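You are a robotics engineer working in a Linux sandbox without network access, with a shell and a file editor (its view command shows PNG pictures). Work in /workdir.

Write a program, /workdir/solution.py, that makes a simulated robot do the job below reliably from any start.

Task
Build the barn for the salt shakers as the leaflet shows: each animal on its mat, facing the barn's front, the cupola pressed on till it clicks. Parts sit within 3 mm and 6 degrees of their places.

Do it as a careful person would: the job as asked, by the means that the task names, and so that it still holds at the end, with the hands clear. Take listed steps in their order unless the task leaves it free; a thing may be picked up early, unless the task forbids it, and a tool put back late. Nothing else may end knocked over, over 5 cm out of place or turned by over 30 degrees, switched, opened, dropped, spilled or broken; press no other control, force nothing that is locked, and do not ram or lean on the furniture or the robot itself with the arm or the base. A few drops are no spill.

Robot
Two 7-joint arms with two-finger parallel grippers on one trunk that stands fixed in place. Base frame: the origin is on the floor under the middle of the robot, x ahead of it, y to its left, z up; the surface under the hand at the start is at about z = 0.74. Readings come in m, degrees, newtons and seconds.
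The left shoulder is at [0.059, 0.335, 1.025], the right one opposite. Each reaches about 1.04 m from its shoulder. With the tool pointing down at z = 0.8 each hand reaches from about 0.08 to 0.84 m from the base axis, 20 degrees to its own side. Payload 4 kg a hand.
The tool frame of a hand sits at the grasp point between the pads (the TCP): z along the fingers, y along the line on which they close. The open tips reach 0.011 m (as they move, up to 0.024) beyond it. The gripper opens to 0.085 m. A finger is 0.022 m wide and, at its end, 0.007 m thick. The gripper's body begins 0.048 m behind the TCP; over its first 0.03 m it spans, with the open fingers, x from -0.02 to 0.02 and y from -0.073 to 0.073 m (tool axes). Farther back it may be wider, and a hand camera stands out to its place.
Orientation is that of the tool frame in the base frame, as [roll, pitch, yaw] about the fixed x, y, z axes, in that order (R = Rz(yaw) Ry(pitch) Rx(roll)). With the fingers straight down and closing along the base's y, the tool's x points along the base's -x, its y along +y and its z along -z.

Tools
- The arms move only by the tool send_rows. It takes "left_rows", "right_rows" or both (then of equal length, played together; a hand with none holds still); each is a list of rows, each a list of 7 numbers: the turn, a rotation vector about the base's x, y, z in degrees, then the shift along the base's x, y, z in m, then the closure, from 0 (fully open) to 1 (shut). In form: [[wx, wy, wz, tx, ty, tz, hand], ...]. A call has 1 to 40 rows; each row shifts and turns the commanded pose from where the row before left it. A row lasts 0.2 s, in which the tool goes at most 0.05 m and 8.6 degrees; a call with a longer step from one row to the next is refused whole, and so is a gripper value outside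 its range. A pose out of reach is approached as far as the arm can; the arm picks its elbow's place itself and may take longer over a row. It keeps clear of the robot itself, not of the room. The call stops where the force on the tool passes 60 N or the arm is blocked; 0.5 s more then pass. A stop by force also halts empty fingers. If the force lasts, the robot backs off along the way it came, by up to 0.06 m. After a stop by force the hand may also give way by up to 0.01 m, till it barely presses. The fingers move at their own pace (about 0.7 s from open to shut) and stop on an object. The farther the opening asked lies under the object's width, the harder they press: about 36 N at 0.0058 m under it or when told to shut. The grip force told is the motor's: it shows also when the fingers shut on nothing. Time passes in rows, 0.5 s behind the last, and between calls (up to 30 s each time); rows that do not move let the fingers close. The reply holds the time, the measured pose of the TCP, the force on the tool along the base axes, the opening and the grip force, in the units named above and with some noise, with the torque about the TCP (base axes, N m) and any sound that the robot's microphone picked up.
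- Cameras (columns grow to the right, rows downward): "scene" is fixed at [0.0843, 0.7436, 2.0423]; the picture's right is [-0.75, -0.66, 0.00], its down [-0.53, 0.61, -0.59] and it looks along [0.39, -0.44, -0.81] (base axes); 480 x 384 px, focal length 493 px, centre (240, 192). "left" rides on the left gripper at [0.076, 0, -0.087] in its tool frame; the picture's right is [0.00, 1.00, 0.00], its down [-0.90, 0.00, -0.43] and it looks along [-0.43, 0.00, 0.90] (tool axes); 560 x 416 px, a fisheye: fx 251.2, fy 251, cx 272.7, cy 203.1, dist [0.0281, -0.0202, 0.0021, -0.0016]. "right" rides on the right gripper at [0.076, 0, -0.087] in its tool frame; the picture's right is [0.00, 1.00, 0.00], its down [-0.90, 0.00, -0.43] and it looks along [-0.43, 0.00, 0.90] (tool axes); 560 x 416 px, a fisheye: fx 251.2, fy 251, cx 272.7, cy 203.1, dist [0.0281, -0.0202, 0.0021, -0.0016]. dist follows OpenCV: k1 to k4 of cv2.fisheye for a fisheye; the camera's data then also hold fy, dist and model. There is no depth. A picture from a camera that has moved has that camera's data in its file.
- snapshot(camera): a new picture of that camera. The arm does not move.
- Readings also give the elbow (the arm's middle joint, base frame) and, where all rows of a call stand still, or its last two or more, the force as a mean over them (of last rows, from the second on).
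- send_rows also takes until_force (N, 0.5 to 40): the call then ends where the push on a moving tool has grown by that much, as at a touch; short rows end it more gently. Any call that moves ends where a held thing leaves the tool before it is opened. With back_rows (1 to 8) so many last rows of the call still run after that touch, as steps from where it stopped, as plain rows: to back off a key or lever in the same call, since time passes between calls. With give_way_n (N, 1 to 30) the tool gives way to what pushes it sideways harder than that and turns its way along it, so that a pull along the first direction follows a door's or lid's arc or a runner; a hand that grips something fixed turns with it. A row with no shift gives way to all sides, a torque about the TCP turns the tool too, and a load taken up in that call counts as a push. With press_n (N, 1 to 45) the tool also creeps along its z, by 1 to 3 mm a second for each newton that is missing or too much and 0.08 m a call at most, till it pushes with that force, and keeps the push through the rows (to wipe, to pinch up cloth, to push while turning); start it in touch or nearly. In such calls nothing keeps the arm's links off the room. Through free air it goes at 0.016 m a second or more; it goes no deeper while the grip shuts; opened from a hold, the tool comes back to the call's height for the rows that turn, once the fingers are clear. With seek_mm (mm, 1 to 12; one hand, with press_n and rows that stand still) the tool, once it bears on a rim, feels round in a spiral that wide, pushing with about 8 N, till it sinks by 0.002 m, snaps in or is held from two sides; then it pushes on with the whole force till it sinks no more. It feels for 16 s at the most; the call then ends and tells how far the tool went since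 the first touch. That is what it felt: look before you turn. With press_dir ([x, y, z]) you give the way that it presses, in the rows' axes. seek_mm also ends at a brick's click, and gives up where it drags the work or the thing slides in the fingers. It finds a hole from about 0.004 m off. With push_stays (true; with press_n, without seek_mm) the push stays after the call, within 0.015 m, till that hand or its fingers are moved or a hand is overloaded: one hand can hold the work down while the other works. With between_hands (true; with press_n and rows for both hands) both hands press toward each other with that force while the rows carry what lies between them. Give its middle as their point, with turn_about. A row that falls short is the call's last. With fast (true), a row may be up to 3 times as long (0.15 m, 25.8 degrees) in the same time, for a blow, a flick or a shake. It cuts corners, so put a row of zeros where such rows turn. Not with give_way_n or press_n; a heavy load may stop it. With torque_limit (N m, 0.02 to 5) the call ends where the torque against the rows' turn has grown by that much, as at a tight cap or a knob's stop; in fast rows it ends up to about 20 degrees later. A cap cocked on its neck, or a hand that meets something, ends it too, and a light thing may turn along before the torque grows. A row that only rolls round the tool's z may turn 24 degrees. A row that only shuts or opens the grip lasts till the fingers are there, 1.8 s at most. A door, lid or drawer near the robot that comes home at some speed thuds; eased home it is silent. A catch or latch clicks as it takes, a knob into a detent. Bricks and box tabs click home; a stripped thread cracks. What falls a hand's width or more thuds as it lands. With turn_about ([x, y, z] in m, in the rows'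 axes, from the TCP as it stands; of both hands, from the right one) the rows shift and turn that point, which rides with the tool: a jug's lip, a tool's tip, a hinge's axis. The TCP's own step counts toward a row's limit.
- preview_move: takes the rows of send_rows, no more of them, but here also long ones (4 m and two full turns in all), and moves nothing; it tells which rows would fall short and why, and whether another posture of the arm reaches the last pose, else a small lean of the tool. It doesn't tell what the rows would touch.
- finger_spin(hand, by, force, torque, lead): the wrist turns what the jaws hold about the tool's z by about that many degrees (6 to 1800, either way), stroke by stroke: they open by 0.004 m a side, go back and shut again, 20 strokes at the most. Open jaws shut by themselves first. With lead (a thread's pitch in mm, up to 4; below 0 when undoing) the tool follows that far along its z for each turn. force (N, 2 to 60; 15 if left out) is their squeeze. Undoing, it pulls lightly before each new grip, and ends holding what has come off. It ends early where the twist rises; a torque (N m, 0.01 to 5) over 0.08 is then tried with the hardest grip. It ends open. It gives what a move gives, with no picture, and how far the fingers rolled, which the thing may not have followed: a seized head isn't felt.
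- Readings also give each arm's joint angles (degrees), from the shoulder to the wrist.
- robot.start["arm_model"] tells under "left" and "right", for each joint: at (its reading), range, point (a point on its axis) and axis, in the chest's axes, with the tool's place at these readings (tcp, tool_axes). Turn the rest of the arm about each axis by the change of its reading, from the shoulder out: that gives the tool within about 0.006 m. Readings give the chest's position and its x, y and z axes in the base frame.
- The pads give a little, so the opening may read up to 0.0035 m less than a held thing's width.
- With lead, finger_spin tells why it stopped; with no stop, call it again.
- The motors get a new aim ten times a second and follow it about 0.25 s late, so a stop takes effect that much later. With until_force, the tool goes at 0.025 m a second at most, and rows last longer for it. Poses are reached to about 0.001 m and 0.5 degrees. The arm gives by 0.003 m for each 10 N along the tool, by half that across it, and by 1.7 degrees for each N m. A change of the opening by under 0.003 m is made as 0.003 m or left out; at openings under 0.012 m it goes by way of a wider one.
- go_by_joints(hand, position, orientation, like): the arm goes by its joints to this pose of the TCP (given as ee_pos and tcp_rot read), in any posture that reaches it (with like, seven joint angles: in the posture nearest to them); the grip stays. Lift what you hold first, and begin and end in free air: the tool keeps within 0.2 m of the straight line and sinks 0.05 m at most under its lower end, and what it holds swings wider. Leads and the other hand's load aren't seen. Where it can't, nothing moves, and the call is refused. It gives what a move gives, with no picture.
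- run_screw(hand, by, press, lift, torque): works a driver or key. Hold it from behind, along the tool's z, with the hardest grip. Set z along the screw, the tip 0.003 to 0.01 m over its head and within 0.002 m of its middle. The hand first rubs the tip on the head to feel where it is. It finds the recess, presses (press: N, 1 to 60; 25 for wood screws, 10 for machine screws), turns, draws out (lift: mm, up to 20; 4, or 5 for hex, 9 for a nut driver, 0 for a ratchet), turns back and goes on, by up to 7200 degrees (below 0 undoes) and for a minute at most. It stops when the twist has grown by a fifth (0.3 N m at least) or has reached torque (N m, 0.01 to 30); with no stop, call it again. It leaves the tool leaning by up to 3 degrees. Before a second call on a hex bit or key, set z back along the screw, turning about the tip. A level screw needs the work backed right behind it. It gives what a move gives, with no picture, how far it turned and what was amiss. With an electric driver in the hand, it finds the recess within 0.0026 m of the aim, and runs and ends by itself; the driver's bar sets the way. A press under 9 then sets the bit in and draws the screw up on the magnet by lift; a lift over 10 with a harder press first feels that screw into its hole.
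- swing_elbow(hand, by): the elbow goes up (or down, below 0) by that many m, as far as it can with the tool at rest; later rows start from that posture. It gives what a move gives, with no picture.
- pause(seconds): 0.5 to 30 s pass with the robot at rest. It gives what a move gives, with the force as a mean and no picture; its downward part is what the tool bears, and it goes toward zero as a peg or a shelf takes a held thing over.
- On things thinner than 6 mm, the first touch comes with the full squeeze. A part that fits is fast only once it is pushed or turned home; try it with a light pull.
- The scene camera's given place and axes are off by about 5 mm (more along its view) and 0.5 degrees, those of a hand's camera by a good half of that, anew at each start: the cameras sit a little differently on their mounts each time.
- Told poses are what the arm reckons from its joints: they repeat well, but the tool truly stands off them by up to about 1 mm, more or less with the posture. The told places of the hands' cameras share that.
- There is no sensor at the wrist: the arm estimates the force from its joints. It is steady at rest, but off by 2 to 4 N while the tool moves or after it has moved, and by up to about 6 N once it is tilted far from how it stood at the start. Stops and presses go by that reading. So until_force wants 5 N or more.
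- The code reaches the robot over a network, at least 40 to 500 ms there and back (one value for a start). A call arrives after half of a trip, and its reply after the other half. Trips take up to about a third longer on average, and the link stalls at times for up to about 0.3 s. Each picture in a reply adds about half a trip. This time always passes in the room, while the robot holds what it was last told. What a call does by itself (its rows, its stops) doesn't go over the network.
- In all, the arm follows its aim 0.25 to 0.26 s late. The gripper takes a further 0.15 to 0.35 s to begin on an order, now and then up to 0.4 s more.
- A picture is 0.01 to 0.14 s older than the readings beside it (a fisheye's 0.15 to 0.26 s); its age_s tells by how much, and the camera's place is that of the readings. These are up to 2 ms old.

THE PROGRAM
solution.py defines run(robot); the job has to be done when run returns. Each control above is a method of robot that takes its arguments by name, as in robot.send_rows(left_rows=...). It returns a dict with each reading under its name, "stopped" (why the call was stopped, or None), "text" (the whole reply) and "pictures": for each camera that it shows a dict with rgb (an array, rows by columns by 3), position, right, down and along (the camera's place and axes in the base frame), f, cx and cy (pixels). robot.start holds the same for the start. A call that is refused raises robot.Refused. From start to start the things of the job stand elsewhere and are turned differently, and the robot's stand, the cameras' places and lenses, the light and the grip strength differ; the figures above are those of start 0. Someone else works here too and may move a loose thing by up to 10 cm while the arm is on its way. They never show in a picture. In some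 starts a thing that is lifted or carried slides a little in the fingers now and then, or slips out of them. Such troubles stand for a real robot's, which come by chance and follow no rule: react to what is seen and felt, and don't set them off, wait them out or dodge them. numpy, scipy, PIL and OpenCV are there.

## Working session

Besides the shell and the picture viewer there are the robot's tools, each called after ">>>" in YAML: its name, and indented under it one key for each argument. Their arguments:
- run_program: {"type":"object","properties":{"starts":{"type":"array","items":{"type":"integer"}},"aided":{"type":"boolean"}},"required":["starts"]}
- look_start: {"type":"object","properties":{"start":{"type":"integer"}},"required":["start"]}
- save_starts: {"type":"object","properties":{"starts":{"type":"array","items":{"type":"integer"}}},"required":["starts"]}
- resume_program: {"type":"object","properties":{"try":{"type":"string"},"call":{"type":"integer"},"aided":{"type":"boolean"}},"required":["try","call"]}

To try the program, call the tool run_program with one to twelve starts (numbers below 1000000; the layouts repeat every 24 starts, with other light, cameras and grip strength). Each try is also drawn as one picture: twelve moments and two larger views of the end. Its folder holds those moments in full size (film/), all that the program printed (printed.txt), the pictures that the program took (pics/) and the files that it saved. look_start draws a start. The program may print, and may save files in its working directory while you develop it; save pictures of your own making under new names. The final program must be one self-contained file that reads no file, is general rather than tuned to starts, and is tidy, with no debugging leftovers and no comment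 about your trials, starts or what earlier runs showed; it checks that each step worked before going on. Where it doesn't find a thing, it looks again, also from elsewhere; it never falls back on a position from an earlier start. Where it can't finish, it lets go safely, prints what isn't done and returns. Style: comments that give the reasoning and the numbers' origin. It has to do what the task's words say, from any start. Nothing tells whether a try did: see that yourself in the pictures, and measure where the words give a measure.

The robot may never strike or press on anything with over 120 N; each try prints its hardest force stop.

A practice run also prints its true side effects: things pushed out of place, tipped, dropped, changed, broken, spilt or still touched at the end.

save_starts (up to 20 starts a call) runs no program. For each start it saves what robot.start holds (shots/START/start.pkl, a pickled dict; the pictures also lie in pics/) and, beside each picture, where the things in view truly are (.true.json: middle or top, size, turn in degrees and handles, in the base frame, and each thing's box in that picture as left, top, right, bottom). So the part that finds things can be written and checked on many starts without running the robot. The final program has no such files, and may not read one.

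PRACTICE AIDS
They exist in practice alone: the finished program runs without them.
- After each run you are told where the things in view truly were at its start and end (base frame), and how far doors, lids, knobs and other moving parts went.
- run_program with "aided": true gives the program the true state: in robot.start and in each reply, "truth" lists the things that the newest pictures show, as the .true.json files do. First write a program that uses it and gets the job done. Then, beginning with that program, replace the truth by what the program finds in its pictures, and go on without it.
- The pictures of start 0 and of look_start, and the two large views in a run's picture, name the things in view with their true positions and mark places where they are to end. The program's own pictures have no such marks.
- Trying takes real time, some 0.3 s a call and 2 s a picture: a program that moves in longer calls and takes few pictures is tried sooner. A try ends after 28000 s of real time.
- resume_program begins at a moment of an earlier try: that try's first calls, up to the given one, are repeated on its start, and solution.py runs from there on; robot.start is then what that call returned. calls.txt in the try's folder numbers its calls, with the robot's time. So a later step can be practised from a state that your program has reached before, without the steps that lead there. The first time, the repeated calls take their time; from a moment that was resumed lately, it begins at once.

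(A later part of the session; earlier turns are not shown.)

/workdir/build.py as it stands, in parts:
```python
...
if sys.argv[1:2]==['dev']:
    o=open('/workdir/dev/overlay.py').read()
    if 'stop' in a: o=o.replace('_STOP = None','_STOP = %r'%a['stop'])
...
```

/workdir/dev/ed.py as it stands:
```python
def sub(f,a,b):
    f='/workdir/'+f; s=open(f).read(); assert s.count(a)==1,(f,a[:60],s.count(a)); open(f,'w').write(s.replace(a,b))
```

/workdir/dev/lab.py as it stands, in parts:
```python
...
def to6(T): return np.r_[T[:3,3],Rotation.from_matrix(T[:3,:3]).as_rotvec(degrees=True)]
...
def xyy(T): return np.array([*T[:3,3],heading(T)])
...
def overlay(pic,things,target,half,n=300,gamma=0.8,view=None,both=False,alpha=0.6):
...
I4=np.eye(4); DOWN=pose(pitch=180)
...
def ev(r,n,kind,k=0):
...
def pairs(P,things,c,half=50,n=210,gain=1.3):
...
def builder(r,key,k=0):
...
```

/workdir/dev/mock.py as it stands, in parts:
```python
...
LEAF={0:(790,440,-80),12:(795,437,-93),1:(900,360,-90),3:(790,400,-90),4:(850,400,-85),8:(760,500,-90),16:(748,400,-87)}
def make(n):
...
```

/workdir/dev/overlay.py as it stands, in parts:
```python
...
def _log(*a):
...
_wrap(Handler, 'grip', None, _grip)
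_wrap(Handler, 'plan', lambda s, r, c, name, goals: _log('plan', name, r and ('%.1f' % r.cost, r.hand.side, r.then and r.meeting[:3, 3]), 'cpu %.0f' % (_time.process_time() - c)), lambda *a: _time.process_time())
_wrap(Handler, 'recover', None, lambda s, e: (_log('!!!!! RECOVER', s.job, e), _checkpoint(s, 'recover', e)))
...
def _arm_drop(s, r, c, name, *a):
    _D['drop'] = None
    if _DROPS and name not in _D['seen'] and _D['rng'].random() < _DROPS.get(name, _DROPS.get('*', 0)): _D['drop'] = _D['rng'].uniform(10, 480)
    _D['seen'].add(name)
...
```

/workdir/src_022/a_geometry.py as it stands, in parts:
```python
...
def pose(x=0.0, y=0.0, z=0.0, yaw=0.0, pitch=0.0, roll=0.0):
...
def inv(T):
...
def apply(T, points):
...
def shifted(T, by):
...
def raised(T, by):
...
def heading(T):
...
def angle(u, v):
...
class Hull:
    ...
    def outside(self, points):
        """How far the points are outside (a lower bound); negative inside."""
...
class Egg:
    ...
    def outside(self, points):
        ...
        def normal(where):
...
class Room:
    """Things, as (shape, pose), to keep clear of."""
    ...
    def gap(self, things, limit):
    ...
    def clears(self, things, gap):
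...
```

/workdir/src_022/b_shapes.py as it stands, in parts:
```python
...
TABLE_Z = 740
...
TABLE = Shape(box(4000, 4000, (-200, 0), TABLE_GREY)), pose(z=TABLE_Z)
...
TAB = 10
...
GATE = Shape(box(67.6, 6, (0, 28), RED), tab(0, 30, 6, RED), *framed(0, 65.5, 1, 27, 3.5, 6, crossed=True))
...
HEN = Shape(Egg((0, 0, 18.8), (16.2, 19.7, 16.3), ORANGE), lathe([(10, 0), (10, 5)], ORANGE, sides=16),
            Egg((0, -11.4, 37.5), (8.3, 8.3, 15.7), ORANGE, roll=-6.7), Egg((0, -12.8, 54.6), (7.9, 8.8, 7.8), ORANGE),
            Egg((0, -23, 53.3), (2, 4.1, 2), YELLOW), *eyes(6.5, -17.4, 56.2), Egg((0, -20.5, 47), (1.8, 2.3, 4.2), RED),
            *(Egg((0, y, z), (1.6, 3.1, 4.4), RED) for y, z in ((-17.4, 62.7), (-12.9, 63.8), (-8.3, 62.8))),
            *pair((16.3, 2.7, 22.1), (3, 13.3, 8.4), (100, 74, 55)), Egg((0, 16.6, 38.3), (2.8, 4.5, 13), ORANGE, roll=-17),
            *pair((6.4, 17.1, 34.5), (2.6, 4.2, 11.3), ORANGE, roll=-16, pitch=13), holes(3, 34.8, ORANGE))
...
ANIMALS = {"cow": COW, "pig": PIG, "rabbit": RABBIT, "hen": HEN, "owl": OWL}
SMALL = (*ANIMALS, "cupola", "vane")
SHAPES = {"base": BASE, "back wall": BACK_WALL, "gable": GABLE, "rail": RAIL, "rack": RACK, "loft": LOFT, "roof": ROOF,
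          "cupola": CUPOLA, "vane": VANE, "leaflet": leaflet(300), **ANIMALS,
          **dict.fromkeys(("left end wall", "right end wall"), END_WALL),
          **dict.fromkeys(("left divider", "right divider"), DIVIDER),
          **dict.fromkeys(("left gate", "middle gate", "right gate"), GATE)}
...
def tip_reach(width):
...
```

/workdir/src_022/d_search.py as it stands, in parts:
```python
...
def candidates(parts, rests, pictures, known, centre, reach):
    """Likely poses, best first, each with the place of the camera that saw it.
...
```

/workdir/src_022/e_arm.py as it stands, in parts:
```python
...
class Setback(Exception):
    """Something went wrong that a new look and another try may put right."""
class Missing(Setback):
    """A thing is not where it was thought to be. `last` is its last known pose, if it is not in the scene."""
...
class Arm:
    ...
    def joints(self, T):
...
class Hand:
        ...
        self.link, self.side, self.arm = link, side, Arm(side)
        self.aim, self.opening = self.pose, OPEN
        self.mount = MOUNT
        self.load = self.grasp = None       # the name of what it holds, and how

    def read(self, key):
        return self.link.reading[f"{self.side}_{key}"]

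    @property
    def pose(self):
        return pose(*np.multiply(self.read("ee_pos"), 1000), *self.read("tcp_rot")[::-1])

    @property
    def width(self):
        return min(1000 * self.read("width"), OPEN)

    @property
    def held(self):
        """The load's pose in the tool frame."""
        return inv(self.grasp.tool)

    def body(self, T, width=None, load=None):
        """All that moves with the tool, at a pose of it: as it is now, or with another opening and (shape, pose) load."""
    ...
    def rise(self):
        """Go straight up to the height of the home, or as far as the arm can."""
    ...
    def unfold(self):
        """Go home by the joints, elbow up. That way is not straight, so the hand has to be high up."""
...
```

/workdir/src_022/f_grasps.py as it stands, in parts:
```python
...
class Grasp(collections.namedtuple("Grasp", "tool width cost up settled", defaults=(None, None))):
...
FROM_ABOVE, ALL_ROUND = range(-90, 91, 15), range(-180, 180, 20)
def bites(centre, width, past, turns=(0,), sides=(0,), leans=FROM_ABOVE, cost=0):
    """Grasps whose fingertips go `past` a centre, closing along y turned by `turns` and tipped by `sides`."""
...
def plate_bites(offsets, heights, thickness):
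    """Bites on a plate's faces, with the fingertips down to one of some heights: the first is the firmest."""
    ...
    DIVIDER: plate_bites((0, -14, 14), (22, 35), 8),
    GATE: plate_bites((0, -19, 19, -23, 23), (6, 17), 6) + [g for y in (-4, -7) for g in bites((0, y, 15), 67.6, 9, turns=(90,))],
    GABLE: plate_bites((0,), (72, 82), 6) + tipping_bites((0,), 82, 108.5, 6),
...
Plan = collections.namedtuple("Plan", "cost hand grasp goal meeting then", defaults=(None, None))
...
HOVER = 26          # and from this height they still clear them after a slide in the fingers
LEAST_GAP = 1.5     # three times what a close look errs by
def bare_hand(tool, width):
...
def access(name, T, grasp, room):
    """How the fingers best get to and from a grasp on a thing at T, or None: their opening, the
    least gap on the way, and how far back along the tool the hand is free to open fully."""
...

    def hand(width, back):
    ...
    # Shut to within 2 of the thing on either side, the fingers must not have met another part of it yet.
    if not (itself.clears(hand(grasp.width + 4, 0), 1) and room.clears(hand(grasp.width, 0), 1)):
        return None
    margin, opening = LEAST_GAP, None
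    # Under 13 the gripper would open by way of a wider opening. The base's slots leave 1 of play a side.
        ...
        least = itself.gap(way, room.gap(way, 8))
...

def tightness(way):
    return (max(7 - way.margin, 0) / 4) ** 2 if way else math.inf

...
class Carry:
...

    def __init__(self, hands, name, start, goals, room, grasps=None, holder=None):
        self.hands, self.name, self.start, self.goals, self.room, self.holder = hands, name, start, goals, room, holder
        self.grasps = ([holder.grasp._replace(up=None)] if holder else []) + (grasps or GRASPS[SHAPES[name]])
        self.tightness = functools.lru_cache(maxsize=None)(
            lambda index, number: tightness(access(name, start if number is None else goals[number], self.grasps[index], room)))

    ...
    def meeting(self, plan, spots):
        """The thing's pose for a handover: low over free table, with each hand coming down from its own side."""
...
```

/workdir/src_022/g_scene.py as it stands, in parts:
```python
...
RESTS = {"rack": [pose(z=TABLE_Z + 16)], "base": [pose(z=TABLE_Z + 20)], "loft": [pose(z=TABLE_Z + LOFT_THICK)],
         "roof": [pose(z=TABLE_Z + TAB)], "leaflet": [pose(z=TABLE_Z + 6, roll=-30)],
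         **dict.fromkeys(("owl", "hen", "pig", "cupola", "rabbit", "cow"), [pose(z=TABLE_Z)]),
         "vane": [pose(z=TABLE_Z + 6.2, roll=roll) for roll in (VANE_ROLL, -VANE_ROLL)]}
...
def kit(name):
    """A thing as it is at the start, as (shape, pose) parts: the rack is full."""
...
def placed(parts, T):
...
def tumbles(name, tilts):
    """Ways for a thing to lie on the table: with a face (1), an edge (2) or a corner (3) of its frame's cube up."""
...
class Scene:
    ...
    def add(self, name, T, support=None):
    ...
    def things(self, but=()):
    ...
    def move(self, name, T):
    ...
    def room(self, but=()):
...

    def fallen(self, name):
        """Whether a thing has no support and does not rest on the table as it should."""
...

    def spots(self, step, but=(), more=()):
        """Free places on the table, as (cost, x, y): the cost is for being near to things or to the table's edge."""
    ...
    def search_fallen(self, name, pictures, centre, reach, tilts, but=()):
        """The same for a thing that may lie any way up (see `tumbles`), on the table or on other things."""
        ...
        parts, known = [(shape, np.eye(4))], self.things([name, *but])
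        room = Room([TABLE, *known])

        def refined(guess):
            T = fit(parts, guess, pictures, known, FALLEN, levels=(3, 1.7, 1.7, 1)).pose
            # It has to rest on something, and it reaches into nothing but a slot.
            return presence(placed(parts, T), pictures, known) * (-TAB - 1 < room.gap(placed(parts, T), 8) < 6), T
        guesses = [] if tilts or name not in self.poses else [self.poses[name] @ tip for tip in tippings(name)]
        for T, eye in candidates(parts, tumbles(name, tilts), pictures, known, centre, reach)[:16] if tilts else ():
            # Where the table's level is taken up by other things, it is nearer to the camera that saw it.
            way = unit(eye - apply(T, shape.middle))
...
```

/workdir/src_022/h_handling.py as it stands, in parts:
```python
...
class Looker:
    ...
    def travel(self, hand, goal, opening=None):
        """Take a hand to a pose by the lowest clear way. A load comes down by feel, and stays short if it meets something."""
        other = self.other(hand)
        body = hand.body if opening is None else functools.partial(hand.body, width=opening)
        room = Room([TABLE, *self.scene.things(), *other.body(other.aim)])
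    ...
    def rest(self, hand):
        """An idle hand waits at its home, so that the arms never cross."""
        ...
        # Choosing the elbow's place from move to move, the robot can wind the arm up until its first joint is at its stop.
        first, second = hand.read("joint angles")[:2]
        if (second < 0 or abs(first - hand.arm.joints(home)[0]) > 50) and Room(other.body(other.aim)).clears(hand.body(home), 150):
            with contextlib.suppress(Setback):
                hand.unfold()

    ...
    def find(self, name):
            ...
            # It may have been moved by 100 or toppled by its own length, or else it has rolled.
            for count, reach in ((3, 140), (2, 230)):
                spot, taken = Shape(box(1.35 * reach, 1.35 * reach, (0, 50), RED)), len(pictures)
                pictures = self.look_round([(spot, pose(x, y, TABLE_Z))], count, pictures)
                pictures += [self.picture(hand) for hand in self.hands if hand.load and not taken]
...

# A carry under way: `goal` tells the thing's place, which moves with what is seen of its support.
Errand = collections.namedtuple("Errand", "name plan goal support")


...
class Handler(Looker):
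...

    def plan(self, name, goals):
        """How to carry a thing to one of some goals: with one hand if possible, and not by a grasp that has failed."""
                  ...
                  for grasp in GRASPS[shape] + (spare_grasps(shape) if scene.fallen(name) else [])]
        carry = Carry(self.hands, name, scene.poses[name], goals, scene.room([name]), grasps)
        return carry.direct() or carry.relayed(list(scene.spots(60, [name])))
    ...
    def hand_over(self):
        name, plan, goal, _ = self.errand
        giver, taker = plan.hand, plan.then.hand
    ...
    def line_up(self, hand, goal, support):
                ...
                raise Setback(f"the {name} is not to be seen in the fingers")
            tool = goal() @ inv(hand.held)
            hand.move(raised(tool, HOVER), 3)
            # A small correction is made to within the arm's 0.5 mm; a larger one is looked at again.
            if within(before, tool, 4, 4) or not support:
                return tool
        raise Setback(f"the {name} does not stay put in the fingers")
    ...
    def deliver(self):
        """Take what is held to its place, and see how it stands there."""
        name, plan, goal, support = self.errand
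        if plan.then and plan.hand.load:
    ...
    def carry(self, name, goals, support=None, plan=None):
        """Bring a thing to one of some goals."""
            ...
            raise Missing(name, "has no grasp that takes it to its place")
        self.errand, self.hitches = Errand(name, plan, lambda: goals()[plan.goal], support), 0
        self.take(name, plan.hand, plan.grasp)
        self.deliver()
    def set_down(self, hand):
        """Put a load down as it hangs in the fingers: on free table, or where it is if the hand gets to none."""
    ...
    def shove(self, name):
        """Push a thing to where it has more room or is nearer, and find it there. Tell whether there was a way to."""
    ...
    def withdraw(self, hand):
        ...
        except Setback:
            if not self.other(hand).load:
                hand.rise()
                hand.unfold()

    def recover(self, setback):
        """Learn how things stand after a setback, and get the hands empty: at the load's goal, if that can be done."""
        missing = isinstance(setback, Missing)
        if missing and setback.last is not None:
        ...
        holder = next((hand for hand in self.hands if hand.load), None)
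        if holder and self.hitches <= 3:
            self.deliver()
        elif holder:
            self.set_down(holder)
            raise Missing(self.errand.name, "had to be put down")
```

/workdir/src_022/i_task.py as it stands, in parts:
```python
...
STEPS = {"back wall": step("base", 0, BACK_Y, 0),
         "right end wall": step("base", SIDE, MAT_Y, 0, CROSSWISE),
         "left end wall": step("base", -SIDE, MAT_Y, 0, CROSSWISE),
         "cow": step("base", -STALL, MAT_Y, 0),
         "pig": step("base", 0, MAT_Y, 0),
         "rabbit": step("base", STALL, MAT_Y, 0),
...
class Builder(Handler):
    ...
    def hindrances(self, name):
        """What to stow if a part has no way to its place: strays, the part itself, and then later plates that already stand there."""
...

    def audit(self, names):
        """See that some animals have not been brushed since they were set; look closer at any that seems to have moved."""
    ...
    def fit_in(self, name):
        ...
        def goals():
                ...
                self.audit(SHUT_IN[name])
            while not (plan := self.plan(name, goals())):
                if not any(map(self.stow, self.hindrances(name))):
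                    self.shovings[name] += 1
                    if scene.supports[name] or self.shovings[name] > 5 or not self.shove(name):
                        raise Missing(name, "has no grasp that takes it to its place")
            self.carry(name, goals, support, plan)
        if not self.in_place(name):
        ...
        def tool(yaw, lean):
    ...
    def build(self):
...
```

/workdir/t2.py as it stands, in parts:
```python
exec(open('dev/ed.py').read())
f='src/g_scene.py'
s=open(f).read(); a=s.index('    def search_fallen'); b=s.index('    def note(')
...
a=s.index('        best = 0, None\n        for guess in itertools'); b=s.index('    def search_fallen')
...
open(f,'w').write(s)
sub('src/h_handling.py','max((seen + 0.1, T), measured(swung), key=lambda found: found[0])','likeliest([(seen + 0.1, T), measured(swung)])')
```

```bash
cd /workdir && cat src/c_vision.py; python dev/slides.py 020 022 2>&1 | cut -c1-260
```

```text
# ----------------------------------------------------------------------------
# Vision: draw the shapes where they are thought to be, and move them until the
# drawing's edges lie on the picture's. Edges are taken relative to the colours
# around them, so that neither exposure nor colour cast changes them.
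# ----------------------------------------------------------------------------

FISHEYE_REACH = 1.10    # rad off the axis at which the fisheye's round frame begins


class Picture:
    """A hand camera's picture, with the true pose of the camera and what rode on the hand."""

    def __init__(self, data, camera, riders, blur=0.8):
        self.rgb = np.float32(data["rgb"])
        self.lens = {key: data[key] for key in ("f", "fy", "cx", "cy", "dist")}
        self.camera, self.riders, self.blur = camera, riders, blur

    def pixels(self, rays):
        """Where rays (in the camera's axes) meet the picture, and whether they do."""
        lens = self.lens
        off = np.hypot(rays[..., 0], rays[..., 1]) + 1e-9
        theta = np.arctan2(off, rays[..., 2])
        bent = theta * np.polyval([*lens["dist"][::-1], 1], theta * theta) / off
        u, v = lens["f"] * bent * rays[..., 0] + lens["cx"] - 0.5, lens["fy"] * bent * rays[..., 1] + lens["cy"] - 0.5
        height, width = self.rgb.shape[:2]
        inside = (theta < FISHEYE_REACH) & (u > 1) & (v > 1) & (u < width - 2) & (v < height - 2)
        return np.float32(u), np.float32(v), inside

    def shows(self, points):
        return self.pixels(apply(inv(self.camera), points))[2]

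    def move(self, by):
        """Take the picture to have been made from a slightly different pose."""
        self.camera, self.riders = by @ self.camera, [(shape, by @ T) for shape, T in self.riders]


class View:
    """A pinhole camera with square pixels of `pitch` rad; pixel (0, 0) looks along (left, top, 1)."""

    def __init__(self, eye, pitch, left, top, width, height):
        self.eye, self.pitch, self.left, self.top = eye, pitch, left, top
        self.width, self.height = width, height
        self.x = np.float32(left + pitch * np.arange(width))[None, :]
        self.y = np.float32(top + pitch * np.arange(height))[:, None]

    def finer(self, times):
        inset = self.pitch * (1 - 1 / times) / 2
        return View(self.eye, self.pitch / times, self.left - inset, self.top - inset,
                    self.width * times, self.height * times)

    def rays(self):
        return np.dstack(np.broadcast_arrays(self.x, self.y, np.float32(1)))

    def window(self, points):
        """Rows and columns that cover points given in the view's axes, or None."""
        depth = points[:, 2]
        if depth.max() <= 1:
            return None
        if depth.min() <= 1:
            return slice(0, self.height), slice(0, self.width)
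        at = (points[:, :2] / depth[:, None] - (self.left, self.top)) / self.pitch
        (c0, r0), (c1, r1) = np.maximum(at.min(0), 0), np.minimum(at.max(0) + 1, (self.width, self.height))
        return (slice(int(r0), int(r1)), slice(int(c0), int(c1))) if int(c0) < int(c1) and int(r0) < int(r1) else None

    def take(self, picture):
        """The picture as this view would have taken it, and where it has any."""
        u, v, inside = picture.pixels(self.rays() @ np.float32(self.eye[:3, :3].T @ picture.camera[:3, :3]))
        shrink = self.pitch * picture.lens["f"]
        rgb = cv2.GaussianBlur(picture.rgb, (0, 0), 0.35 * shrink) if shrink > 1.5 else picture.rgb
        return cv2.remap(rgb, u, v, cv2.INTER_CUBIC, borderMode=cv2.BORDER_REPLICATE), inside


def aimed(origin, target):
    """A camera pose that looks at the target, with the world's up at the picture's top."""
    along = unit(target - origin)
    right = unit(np.cross(along + (1e-4, 0, 0), (0, 0, 1)))
    right = unit(right - along * (right @ along))
    return frame(origin, np.c_[right, np.cross(along, right), along])


def draw(view, things):
    """Colour, inverse depth and index (-1 for bare table) of the (shape, pose) things."""
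    size = view.height, view.width
    colour, light = np.empty((*size, 3), np.float32), np.ones(size, np.float32)
    colour[:] = TABLE_GREY
    near, owner = np.zeros(size, np.float32), np.full(size, -1, np.int16)
    for index, (shape, T) in enumerate(things):
        eye = inv(T) @ view.eye
        seen = inv(eye)
        if view.window(apply(seen, shape.corners)) is None:
            continue
        for solid in shape.solids:
            window = view.window(apply(seen, solid.corners))
            if window is None:
                continue
            x, y = view.x[:, window[1]], view.y[window[0]]
            if solid.paint:
                rows, columns = np.nonzero(owner[window] == index)
                points = np.c_[x[0, columns], y[rows, 0], np.ones(len(rows))] / near[window][rows, columns, None]
                inside = solid.outside(apply(eye, points)) < 0
                colour[window][rows[inside], columns[inside]] = solid.colour
                continue
            hit = solid.cast(eye, x, y)
            if hit is not None:
                ahead = hit[0] > near[window]
                near[window][ahead], owner[window][ahead], colour[window][ahead] = hit[0][ahead], index, solid.colour
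                # The room is lit from above: in the pictures an upright face has 0.68 of a top's brightness.
                light[window][ahead] = 0.68 + 0.32 * (hit[1](ahead) @ T[2, :3]) if shape.shaded else 1
    return colour * light[..., None], near, owner


# Brightness and two colour differences. Colour counts more, since shadows leave it alone.
OPPONENTS = np.float32([[1 / 3, 1 / 3, 1 / 3], [1.2, -1.2, 0], [0.5, 0.5, -1]])


def slopes(image):
    return [cv2.Sobel(image, cv2.CV_32F, *order, scale=1 / 8) for order in ((1, 0), (0, 1))]


def edges(rgb, blur):
    """Six gradients a pixel, scaled so that any clear edge has about the same strength."""
    level = cv2.blur(cv2.blur(rgb, (21, 21)), (21, 21)) + 25       # the 25 keeps grain out of the blacks
    g = np.dstack([(s / level) @ OPPONENTS.T for s in slopes(cv2.GaussianBlur(rgb, (0, 0), blur))])
    return g / np.sqrt(cv2.GaussianBlur((g * g).sum(2), (0, 0), 2.5) + 0.025 ** 2)[..., None]


def grown(mask, by):
    return cv2.dilate(np.uint8(mask), cv2.getStructuringElement(cv2.MORPH_ELLIPSE, (2 * by + 1,) * 2)) > 0


def framing(picture, things, coarseness):
    """A view that holds what a picture shows of some things, or None. Coarseness 1 keeps the picture's detail."""
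    points = np.concatenate([apply(T, shape.skin(12)) for shape, T in things])
    points = points[picture.shows(points)]
    if len(points) < 4:
        return None
    origin = picture.camera[:3, 3]
    towards = points - origin
    eye = aimed(origin, origin + (towards / np.linalg.norm(towards, axis=1, keepdims=True)).mean(0))
    local = apply(inv(eye), points)
    flat = np.clip(local[:, :2] / np.maximum(local[:, 2:], 1), -1.6, 1.6)
    pitch = coarseness / picture.lens["f"]
    margin = 8 * pitch + 0.02
    low, span = flat.min(0) - margin, np.ptp(flat, axis=0) + 2 * margin
    pitch = max(pitch, coarseness * math.sqrt(span.prod() / 150000))
    return View(eye, pitch, *low, *(int(s / pitch) for s in span))


class Match:
    """The drawn edges of some things in one picture, as 3D points that can be moved over it."""

    CELL = 7    # px; within a cell the drawn and the seen edges are taken to differ by one factor

    def __init__(self, picture, things, others, coarseness):
        self.count = 0
        view = self.view = framing(picture, things, coarseness)
        if view is None:
            return
        times = int(np.clip(math.sqrt(120000 / (view.width * view.height)), 1, 3))
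        colour, near, owner = draw(view.finer(times), things + others + picture.riders)
        size = view.width, view.height
        own = (owner >= 0) & (owner < len(things))
        own_near = cv2.resize(cv2.dilate(near * own, np.ones((times, times), np.uint8)), size, interpolation=cv2.INTER_NEAREST_EXACT)
        other_near = cv2.resize(near * ~own, size, interpolation=cv2.INTER_NEAREST_EXACT)
        rgb, inside = view.take(picture)
        # An edge moves with the surface in front. Where that is another thing's, it tells nothing of ours.
        spread = cv2.dilate(own_near, cv2.getStructuringElement(cv2.MORPH_ELLIPSE, (7, 7)))
        usable = (spread > 0) & ~grown((other_near > 1.04 * spread) & (spread > 0) | ~inside, 3)
        self.rgb, self.drawn = rgb, cv2.resize(colour, size, interpolation=cv2.INTER_AREA)
        self.seen = edges(rgb, 0.8)
        drawn = edges(self.drawn, math.hypot(0.8, picture.blur / (view.pitch * picture.lens["f"])))
        strength = cv2.GaussianBlur((drawn * drawn).sum(2), (0, 0), 1)
        rows, columns = np.nonzero(usable & (strength > 0.15))
        self.count = len(rows)
        if self.count == 0:
            return
        self.edges = drawn[rows, columns]
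        self.slopes = np.stack([s[rows, columns] for s in slopes(drawn)], -1)
        self.points = apply(view.eye, view.rays()[rows, columns] / spread[rows, columns, None])
        self.cells = np.unique(rows // self.CELL * 10000 + columns // self.CELL, return_inverse=True)[1]

    def compare(self, move):
        """The seen edges under the points after a move, and the points in the view's axes."""
        view = self.view
        local = apply(inv(view.eye) @ move, self.points)
        at = np.float32((local[:, :2] / local[:, 2:] - (view.left, view.top)) / view.pitch)
        at = np.pad(at, ((0, -len(at) % 64), (0, 0))).reshape(-1, 64, 2)
        seen = [cv2.remap(self.seen[..., k:k + 3], at, None, cv2.INTER_CUBIC) for k in (0, 3)]
        return np.dstack(seen).reshape(-1, 6)[:self.count], local

    def step(self, move, pivot):
        """Gauss-Newton's matrix and right side for a further shift and turn in the axes of `pivot`."""
        seen, local = self.compare(move)
        cells = self.cells
        both, drawn2, seen2 = (np.bincount(cells, (a * b).sum(1)) for a, b in
                               ((seen, self.edges), (self.edges, self.edges), (seen, seen)))
        gain = np.clip(both / drawn2, 0, 1.5)
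        misfit = (seen2 - gain * both) / np.bincount(cells)
        weight = (1 / (0.1 + np.maximum(misfit, 0)))[cells]
        gain = gain[cells]
        pivot = inv(self.view.eye) @ pivot
        axes = pivot[:3, :3].T
        motion = np.concatenate([np.broadcast_to(axes, (self.count, 3, 3)),
                                 np.cross(axes, (local - pivot[:3, 3])[:, None]) * (math.pi / 180)], 1)
        flow = (motion[..., :2] - motion[..., 2:] * (local[:, :2] / local[:, 2:])[:, None]) \
            / (local[:, 2, None, None] * self.view.pitch)
        J = (self.slopes @ flow.transpose(0, 2, 1) * (gain * np.sqrt(weight))[:, None, None]).reshape(-1, 6)
        residual = ((seen - gain[:, None] * self.edges) * np.sqrt(weight)[:, None]).ravel()
        return J.T @ J, -J.T @ residual, (flow * flow).sum(2).mean(0) ** 0.5

    def sums(self, move):
        seen = self.compare(move)[0]
        return np.array([(seen * self.edges).sum(), (self.edges ** 2).sum(), (seen ** 2).sum()])


Fit = collections.namedtuple("Fit", "pose score")      # the score, from -1 to 1, tells how well the edges agree

ON_TABLE = (30, 30, 0, 0, 0, 30)
SHARED_PIXELS = 60      # neighbouring pixels err together: this many count as one measurement


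def fit(parts, guess, pictures, others=(), freedom=ON_TABLE, pivot=None, levels=(3, 1.7, 1)):
    """Refine the pose of a rigid group of (shape, pose in the group) from coarse to fine. `freedom` holds the standard
    deviations of the guess, 0 for what is known: shifts along and turns about the axes of a pivot, by default level ones."""
    free = np.flatnonzero(freedom)
    prior = 1 / np.array(freedom, float)[free] ** 2
    T, gone, pivot = guess, np.zeros(6), pose(*guess[:3, 3]) if pivot is None else pivot
    for coarseness in levels:
        things = [(shape, T @ place) for shape, place in parts]
        matches = [m for m in (Match(p, things, list(others), coarseness) for p in pictures) if m.count > 20]
        if not matches:
            return Fit(T, 0)
        drawn_at = inv(T)
        for _ in range(12):
            steps = [m.step(T @ drawn_at, pivot) for m in matches]
            H = sum(s[0] for s in steps)[np.ix_(free, free)] / SHARED_PIXELS + np.diag(prior)
            delta = np.zeros(6)
            delta[free] = np.linalg.solve(H, sum(s[1] for s in steps)[free] / SHARED_PIXELS - prior * gone[free])
            pixels = max(norm(s[2] * delta) for s in steps)
            delta *= min(1, 1.5 / (pixels + 1e-9))
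            gone += delta
            T, pivot = pivot @ frame(delta[:3], spin(delta[3:])) @ inv(pivot) @ T, pivot @ pose(*delta[:3])
            if pixels < 0.03:
                break
    both, drawn2, seen2 = sum(m.sums(T @ drawn_at) for m in matches)
    return Fit(T, both / math.sqrt(drawn2 * seen2 + 1e-9))
020_start44 22 grips: 231 left divider 0.79(-0 -1 -6 0 1 0); 411 OUT:rail; 441 rail 0.39(1 2 1 2 0 0) / rail 0.39(-7 -2 1 2 1 40)
020_start45 28 grips: 164 rabbit 0.73(-0 -1 -4 0 1 1); 270 OUT:left gate; 318 loft 0.89(1 0 -5 -0 0 0); 485 vane 0.72(1 -16 -7 5 2 0); 496 vane 0.58(-1 -7 -8 -2 -7 -4); 500 OUT:vane; 526 vane 0.34(1 0 1 0 -1 -0) / vane 0.40(1 1 -3 46 -1 0); 534 OUT:vane; 572 v
020_start46 20 grips: 
020_start47 25 grips: 52 hen 0.53(0 0 -1 2 -0 2) / hen 0.55(0 33 21 50 -1 2); 552 vane 0.55(0 1 0 1 -0 0) / vane 0.54(0 4 1 -40 -0 1); 566 vane 0.84(4 1 2 0 -1 0)
020_start48 24 grips: 36 cow 0.50(-0 -2 -0 -0 0 1) / cow 0.50(-0 19 3 40 -0 1)
020_start50 23 grips: 37 cow 0.38(-1 -0 1 0 -2 8) / cow 0.39(-2 -20 12 -43 3 10); 336 loft 0.89(1 -0 -5 0 0 0); 378 OUT:hen; 410 hen 0.51(0 -1 -0 -0 0 -0) / hen 0.45(0 -52 6 -52 -0 0); 432 owl 0.53(-0 1 -1 0 0 0) / owl 0.52(0 33 12 34 -0 -3); 452 rail 0.82(-1 
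020_start51 24 grips: 35 cow 0.33(-1 -1 -1 -1 1 -0) / cow 0.31(1 -20 9 -43 -1 -1)
020_start53 25 grips: 36 cow 0.54(1 -2 -1 0 1 -0) / cow 0.54(1 19 2 40 0 0); 187 left end wall 0.88(-0 -0 -7 0 0 0); 212 cow 0.50(-1 1 -1 0 1 -0) / cow 0.48(-30 -1 4 -0 31 10); 342 middle gate 0.76(-0 2 -10 0 3 0); 434 hen 0.44(-0 -1 -0 -1 -0 1) / hen 0.38(0 -
020_start54 25 grips: 441 hen 0.45(-0 1 -0 1 -0 0) / hen 0.45(1 -31 -2 -32 -1 1); 555 vane 0.42(-0 1 -0 2 -1 -1) / vane 0.35(3 -2 -11 29 -2 -2)
020_start58 22 grips: 365 hen 0.47(-0 1 -0 0 -1 0) / hen 0.42(0 -28 -0 -33 -1 1); 493 vane 0.29(0 -0 0 1 -2 -0) / vane 0.26(2 -2 -11 28 -0 -1)
020_start60 21 grips: 36 cow 0.33(1 -2 -0 -1 0 0) / cow 0.37(-0 -22 13 -45 2 1); 54 owl 0.55(-1 -0 1 -1 2 -7) / owl 0.40(-0 19 12 65 1 -1); 380 hen 0.42(-0 0 -0 0 -1 -0) / hen 0.38(-1 -32 -1 -30 2 1)
020_start65 22 grips: 
022_start44 22 grips: 276 middle gate 0.89(0 0 -10 0 2 0)
022_start45 25 grips: 93 right end wall 0.93(-3 -1 -6 0 2 0); 264 right gate 0.79(-0 -0 -4 -0 0 -0); 392 OUT:owl; 412 owl 0.63(-1 -19 -3 1 3 5); 456 rail 0.86(2 -0 -4 0 -3 0)
022_start49 28 grips: 69 owl 0.73(-0 -0 1 0 1 7); 179 cow 0.59(2 -2 0 -2 -4 6); 303 OUT:middle gate; 471 rail 0.83(-3 0 -11 0 14 0); 528 OUT:hen
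022_start50 25 grips: 552 OUT:vane
022_start55 23 grips: 
022_start56 21 grips: 457 vane 0.64(3 1 0 -2 -1 0)
022_start59 23 grips: 
022_start61 11 grips: 34 pig 0.58(-1 9 -5 23 1 -1); 144 left end wall 0.87(0 0 -6 0 -0 0); 167 cow 0.60(1 -3 -1 -2 -2 2)
022_start62 24 grips: 
022_start64 21 grips: 
022_start66 22 grips: 
022_start67 26 grips: 
```

```bash
cd /workdir && cat > e.py <<'E'
exec(open('dev/ed.py').read())
sub('src/c_vision.py','gain = np.clip(both / drawn2, 0, 1.5)','gain = np.clip(both / (drawn2 + 1e-9), 0, 1.5)')
# wrist flips
sub('src/e_arm.py','''    @property
    def held(self):''','''    @property
    def flipped(self):
        """Whether the wrist has bent through straight to its other side, where its joints' stops are not as reckoned."""
        return self.read("joint angles")[5] < 0

    @property
    def held(self):''')
sub('src/h_handling.py','''        other = self.other(hand)
        body = hand.body if opening''','''        if hand.flipped and goal is not hand.arm.home:
            self.rest(hand)
        other = self.other(hand)
        body = hand.body if opening''')
sub('src/h_handling.py','''        first, second = hand.read("joint angles")[:2]
        if (second < 0 or abs(first - hand.arm.joints(home)[0]) > 50) and Room(other.body(other.aim)).clears(hand.body(home), 150):
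''','''        first, second = hand.read("joint angles")[:2]
        wound = hand.flipped or second < 0 or abs(first - hand.arm.joints(home)[0]) > 50
        if wound and Room(other.body(other.aim)).clears(hand.body(home), 150):
''')
sub('src/h_handling.py','''            if not self.other(hand).load:
                hand.rise()
                hand.unfold()
''','''            hand.rise()
            hand.aim = hand.pose
            if hand.aim[2, 3] < hand.arm.home[2, 3] - 60:
                raise
            hand.unfold()
''')
# tight fits as a last resort
sub('src/f_grasps.py','''room.clears(hand(grasp.width, 0), 1)):
        return None
    margin, opening = LEAST_GAP, None''','''room.clears(hand(grasp.width, 0), 0)):
        return None
    margin, opening = 0, None''')
sub('src/f_grasps.py','''def tightness(way):
    return (max(7 - way.margin, 0) / 4) ** 2 if way else math.inf''','''def tightness(way, least=LEAST_GAP):
    return (max(7 - way.margin, 0) / 4) ** 2 if way and way.margin > least else math.inf''')
sub('src/f_grasps.py','''grasps=None, holder=None):
        self.hands''','''grasps=None, holder=None, least=LEAST_GAP):
        self.hands''')
sub('src/f_grasps.py','''        self.tightness = functools.lru_cache(maxsize=None)(
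            lambda index, number: tightness(access(name, start if number is None else goals[number], self.grasps[index], room)))''',
'''        self.tightness = functools.lru_cache(maxsize=None)(lambda index, number: tightness(
            access(name, start if number is None else goals[number], self.grasps[index], room), least))''')
sub('src/h_handling.py','def plan(self, name, goals):','def plan(self, name, goals, least=LEAST_GAP):')
sub('src/h_handling.py','scene.room([name]), grasps)','scene.room([name]), grasps, least=least)')
sub('src/i_task.py','''            while not (plan := self.plan(name, goals())):
                if not any(map(self.stow, self.hindrances(name))):
                    self.shovings[name] += 1
                    if scene.supports[name] or self.shovings[name] > 5 or not self.shove(name):
                        raise Missing(name, "has no grasp that takes it to its place")
            self.carry(name, goals, support, plan)''','''            while not (plan := self.plan(name, goals())) and self.make_way(name):
                pass
            # At the last, a way will do on which the fingers may just graze a neighbour.
            self.carry(name, goals, support, plan or self.plan(name, goals(), least=0))''')
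sub('src/i_task.py','''    def audit(self, names):''','''    def make_way(self, name):
        """Do one thing that may give a part a way to its place; tell whether there was any."""
        if any(map(self.stow, self.hindrances(name))):
            return True
        self.shovings[name] += 1
        return not self.scene.supports[name] and self.shovings[name] <= 5 and self.shove(name)

    def audit(self, names):''')
sub('dev/overlay.py','lambda s, r, c, name, goals: _log(','lambda s, r, c, name, goals, **k: _log(')
sub('dev/overlay.py',"r.then and r.meeting[:3, 3]), 'cpu %.0f' % (_time.process_time() - c)), lambda *a: _time.process_time())","r.then and r.meeting[:3, 3]), k or '', 'cpu %.0f' % (_time.process_time() - c)), lambda *a, **k: _time.process_time())")
E
python e.py && cat > t.py <<'E'
exec(open('dev/lab.py').read())
b=builder('022_start61','right gate'); sc=b.scene
for name in ('right gate','middle gate','left gate'):
    goal=sc.poses['base']@STEPS[name].places[0]; room=sc.room([name]); print(name)
    for y in (-4,-7,0):
      for g in bites((0,y,15),67.6,9,turns=(90,),leans=(-15,-12,-9,-6,-3,0,3,6,9,12,15))[::2]:
        c=access(name,goal,g,room); a=access(name,sc.poses[name],g,room)
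        if c and g.tool[1,2]>-0.01: print('  edge',y,'lean %.0f'%angle(g.tool[:3,2],(0,0,-1)),'%.1f'%c.margin,a and '%.1f'%a.margin,end=';')
    print()
    for g in plate_bites((0,-19,19,-23,23,-27,27),(6,17),6):
        c=access(name,goal,g,room)
        if c and g.tool[0,0]>0: print('  face',apply(g.tool,(0,0,tip_reach(g.width))).round(),'lean %.0f'%np.degrees(np.arcsin(g.tool[0,2])),'%.1f'%c.margin,end=';')
    print()
    p=b.plan(name,[goal]) ; q=b.plan(name,[goal],least=0); print(p and p.cost,q and q.cost)
E
python t.py
```

```text
right gate
  edge -4 lean 6 0.3 8.0;  edge -4 lean 9 1.2 8.0;  edge -4 lean 12 1.3 8.0;  edge -7 lean 3 0.5 8.0;  edge -7 lean 6 3.2 8.0;  edge -7 lean 9 4.2 8.0;  edge -7 lean 12 4.3 8.0;  edge -7 lean 15 4.5 8.0;
  face [-17.   0.  17.] lean 15 0.3;  face [-23.   0.   6.] lean -0 0.6;  face [-23.   0.  17.] lean -0 0.8;
None 2.7917622386064544
middle gate
  edge -4 lean 3 1.1 8.0;  edge -4 lean 6 1.2 8.0;  edge -4 lean 9 1.2 8.0;  edge -4 lean 12 1.3 8.0;  edge -7 lean 0 2.8 8.0;  edge -7 lean 3 4.1 8.0;  edge -7 lean 6 4.2 8.0;  edge -7 lean 9 4.2 8.0;  edge -7 lean 12 4.3 8.0;  edge -7 lean 15 4.5 8.0;
  face [-21.   0.   6.] lean -15 2.0;  face [-19.   0.   6.] lean -0 4.7;  face [-21.   0.  17.] lean -15 3.9;  face [-19.   0.  17.] lean -0 4.7;  face [-17.   0.  17.] lean 15 0.3;  face [19.  0.  6.] lean -0 3.6;  face [21.  0.  6.] lean 15 1.4;  face [17.  0. 17.] lean -15 0.3;  face [19.  0. 17.] lean -0 3.5;  face [21.  0. 17.] lean 15 2.5;  face [22.  0. 18.] lean 30 1.7;  face [-25.   0.   6.] lean -15 3.0;  face [-23.   0.   6.] lean -0 2.5;  face [-25.   0.  17.] lean -15 3.1;  face [-23.   0.  17.] lean -0 3.7;  face [23.  0.  6.] lean -0 2.5;  face [25.  0.  6.] lean 15 3.0;  face [23.  0. 17.] lean -0 3.7;  face [25.  0.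 17.] lean 15 3.1;  face [26.  0. 18.] lean 30 3.1;
0.5155624947390567 0.5155624947390567
left gate
  edge -4 lean 6 0.3 8.0;  edge -4 lean 9 1.2 8.0;  edge -4 lean 12 1.3 8.0;  edge -7 lean 3 0.5 8.0;  edge -7 lean 6 3.2 8.0;  edge -7 lean 9 4.2 8.0;  edge -7 lean 12 4.3 8.0;  edge -7 lean 15 4.5 8.0;
  face [-19.   0.  17.] lean -0 0.6;  face [17.  0. 17.] lean -15 0.3;  face [19.  0. 17.] lean -0 2.0;  face [23.  0. 17.] lean -0 3.5;
1.2796357669424547 1.2796357669424547
```

```bash
cd /workdir && cat > e.py <<'E'
exec(open('dev/ed.py').read())
sub('src/f_grasps.py','''    GATE: plate_bites((0, -19, 19, -23, 23), (6, 17), 6) + [g for y in (-4, -7) for g in bites((0, y, 15), 67.6, 9, turns=(90,))],''',
'''    # A gate's faces leave the fingers little room beside the animal. By its ends it is taken from the front, away from the walls.
    GATE: plate_bites((0, -19, 19, -23, 23), (6, 17), 6) + bites((0, -7, 15), 67.6, 9, turns=(90,), leans=(*FROM_ABOVE, -7, 7, -11, 11)),''')
sub('src/h_handling.py','''# A carry under way: `goal` tells the thing's place, which moves with what is seen of its support.
Errand = collections.namedtuple("Errand", "name plan goal support")''','''# A carry under way: `goal` tells the thing's place, which moves with what is seen of its support.
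# `origin` is the same pair for where it came from, if it stood there as it should.
Errand = collections.namedtuple("Errand", "name plan goal support origin")''')
sub('src/h_handling.py','name, plan, goal, _ = self.errand','name, plan, goal, *_ = self.errand')
sub('src/h_handling.py','name, plan, goal, support = self.errand','name, plan, goal, support, _ = self.errand')
sub('src/h_handling.py','''        self.errand, self.hitches = Errand(name, plan, lambda: goals()[plan.goal], support), 0
''','''        origin = None if self.scene.fallen(name) else (self.scene.mark(name), self.scene.supports[name])
        self.errand, self.hitches = Errand(name, plan, lambda: goals()[plan.goal], support, origin), 0
''')
sub('src/g_scene.py','''    def fallen(self, name):''','''    def mark(self, name):
        """A function that tells where a thing stands now, also after its support has been moved."""
        T, support = self.poses[name], self.supports[name]
        if not support:
            return lambda: T
        relative = inv(self.poses[support]) @ T
        return lambda: self.poses[support] @ relative

    def fallen(self, name):''')
sub('src/h_handling.py','''        if holder and self.hitches <= 3:
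            self.deliver()
        elif holder:
            self.set_down(holder)
            raise Missing(self.errand.name, "had to be put down")''','''        if holder is None:
            return
        name, _, _, _, origin = self.errand
        if self.hitches > (5 if origin else 3):
            self.set_down(holder)
            raise Missing(name, "had to be put down")
        if self.hitches > 3:        # back where it came from, it can be taken anew
            self.errand = Errand(name, Plan(0, holder, holder.grasp, 0), *origin, origin)
        self.deliver()''')
sub('src/h_handling.py','''            tool = goal() @ inv(hand.held)
            hand.move(raised(tool, HOVER), 3)
''','''            tool = goal() @ inv(hand.held)
            if support and not self.scene.room().clears(bare_hand(tool, hand.width), -0.5):
                raise Setback(f"the {name} has swung so far in the fingers that they would knock something")
            hand.move(raised(tool, HOVER), 3)
''')
# the loft as a floor
sub('src/g_scene.py','''    def spots(self, step''','''    def floors(self, centre, reach):
        """The heights over the table at which a thing may lie near a place, the highest first: the built-in loft is far above it."""
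        aloft = self.supports.get("loft") and SHAPES["loft"].outside(apply(inv(self.poses["loft"]), [(*centre, self.poses["loft"][2, 3])]))[0] < reach
        return [self.poses["loft"][2, 3] - TABLE_Z, 0] if aloft else [0]

    def spots(self, step''')
sub('src/g_scene.py','''        for T, eye in candidates(parts, tumbles(name, tilts), pictures, known, centre, reach)[:16] if tilts else ():
''','''        rests = [raised(T, floor) for floor in self.floors(centre, reach) for T in tumbles(name, tilts)]
        for T, eye in candidates(parts, rests, pictures, known, centre, reach)[:16] if tilts else ():
''')
sub('src/h_handling.py','''            for count, reach in ((3, 140), (2, 230)):
''','''            for count, reach, floor in ((3, 140, scene.floors((x, y), 10)[0]), (2, 230, 0)):
''')
sub('src/h_handling.py','pose(x, y, TABLE_Z))], count, pictures)','pose(x, y, TABLE_Z + floor))], count, pictures)')
E
python e.py && cat > t.py <<'E'
exec(open('dev/lab.py').read())
r='022_start49'
for n in (538,543):
  e,sc,P=ev(r,n,'search',2); sc.extent=None
  c=apply(sc.poses['hen'],HEN.middle)[:2]
  print(sc.floors(c,10),sc.floors(c+(-70,0),10))
  for tilts in ((1,),):
    t=time.time(); s,T=sc.search_fallen('hen',P,c,140,tilts); print(s,xyy(T),T[2,:3],to6(inv(sc.poses['base']@STEPS['hen'].places[0])@T),time.time()-t)
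cv2.imwrite('v/a.png',np.hstack([pairs([p],sc.things(['hen'])+[(HEN,T)],T[:3,3]+(0,0,30),70,200) for p in P]))
E
python t.py
```

```text
[np.float64(122.00000000000011), 0] [np.float64(122.00000000000011), 0]
0.40922682332678734 [579.9   34.07 749.41 -28.48] [0.   0.11 0.99] [  -2.92  -18.   -112.59    5.02    4.91   91.69] 8.417787551879883
[np.float64(122.00000000000011), 0] [np.float64(122.00000000000011), 0]
0.6526176654496746 [ 581.59   37.85  861.39 -135.59] [-0.  0.  1.] [ -7.04 -18.45  -0.61   0.23   0.18 -15.32] 18.460094690322876
```

```bash
cd /workdir && cat > e.py <<'E'
exec(open('dev/ed.py').read())
sub('src/g_scene.py','''        room = Room([TABLE, *known])

        def refined(guess):''','''        room, sunk = Room([TABLE, *known]), 3 if name in ANIMALS else TAB + 1

        def refined(guess):''')
sub('src/g_scene.py','(-TAB - 1 < room.gap(placed(parts, T), 8) < 6)','(-sunk < room.gap(placed(parts, T), 8) < 6)')
E
python e.py
cat > dev/rand.py <<'E'
"mock on made-up layouts, with animals set down a little off. python dev/rand.py seed count [-v]"
import sys; sys.argv,args=sys.argv[:1]+[a for a in sys.argv if a=='-t'],sys.argv[1:]
src=open('/workdir/dev/mock.py').read().split("if __name__")[0]; exec(src)
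import io
_layout=layout; ALL=[_layout(n) for n in range(24)]
def rand_layout(seed):
    rng=np.random.default_rng(seed); n=seed%24; o=_layout(n); out={}; things=[]; g=rng.uniform(-25,25,2)
    for k in ('rack','base','loft','roof','cow','pig','rabbit','hen','owl','cupola','vane'):
        for i in range(300):
            T=o[k]; s=1 if i<200 else .3
            if k=='vane':
                m=rng.integers(24); T=ALL[m][k]; T=shifted(T,(o['rack']-ALL[m]['rack'])[:3,3]*(1,1,0))-0; T=shifted(T,(*-g*0,0))
            turn=rng.uniform(-180,180) if k in SMALL else rng.normal(0,{'rack':5,'loft':4,'base':15,'roof':25}[k])*s
            U=pose(*T[:2,3]+g+rng.normal(0,12 if k not in SMALL else 18,2)*s,yaw=heading(T)+turn)@RESTS[k][0]
            P=placed(kit(k),U)
            if not things or Room(things).clears(P[:1],15 if k=='vane' else 25 if i<100 else 15): break
        else: return None
        out[k]=U; things+=P
    return out
def run_seed(seed,verbose=False):
    global layout
    n=seed%24; o=rand_layout(seed)
    if o is None: print(seed,'no layout'); return
    layout=lambda n:dict(o); rng=np.random.default_rng(seed); LEAF.pop(n,None)
    b=make(n); t=time.time(); res='OK'
    def find(name): b.log.append('FIND')
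    b.find=find; old=b.inspect
    def inspect(name,pictures):
        old(name,pictures)
        if name in ANIMALS and b.scene.supports[name] and name not in b.off:
            b.off.add(name); b.scene.poses[name]=b.scene.poses[name]@pose(*np.clip(rng.normal(0,.9,2),-1.35,1.35),0,np.clip(rng.normal(0,2.5),-3.9,3.9))
    b.off=set(); b.inspect=inspect
    try:
        with contextlib.redirect_stdout(io.StringIO()): b.build()
    except RuntimeError as e: res='FAIL %s'%e
    except Exception: res=traceback.format_exc()
    if verbose: print('\n'.join(b.log))
    print(seed,n,res,'base',xyy(b.scene.poses.get('base',I4)).round(),'moves',len(b.costs),'shoves',b.log.count('FIND'),'cpu %.0fs'%(time.time()-t),[(float(c),k) for c,k in sorted(b.costs)[-3:] if c>2.7],flush=True)
    return b
if __name__=='__main__':
    for seed in range(int(args[0]),int(args[0])+int(args[1])): run_seed(seed,'-v' in args)
E
cp -r src src_r1; timeout 500 python dev/rand.py 0 3
```

```text
0 0 OK base [590.  20. 760. -90.] moves 21 shoves 0 cpu 33s [(4.0, 'vane*')]
1 1 OK base [ 570.   20.  760. -120.] moves 24 shoves 2 cpu 120s [(5.1, 'vane*')]
2 2 OK base [630. -40. 760. -90.] moves 21 shoves 0 cpu 29s [(4.1, 'vane*')]
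```

```bash
cd /workdir && sed -i "s/uniform(10, 480)/uniform(10, 320)/" dev/overlay.py && python build.py dev "drops={'*':0.2}" && (nohup python dev/rand.py 3 150 > v/r1.txt 2>&1 &)
```

```text
2631 lines
```

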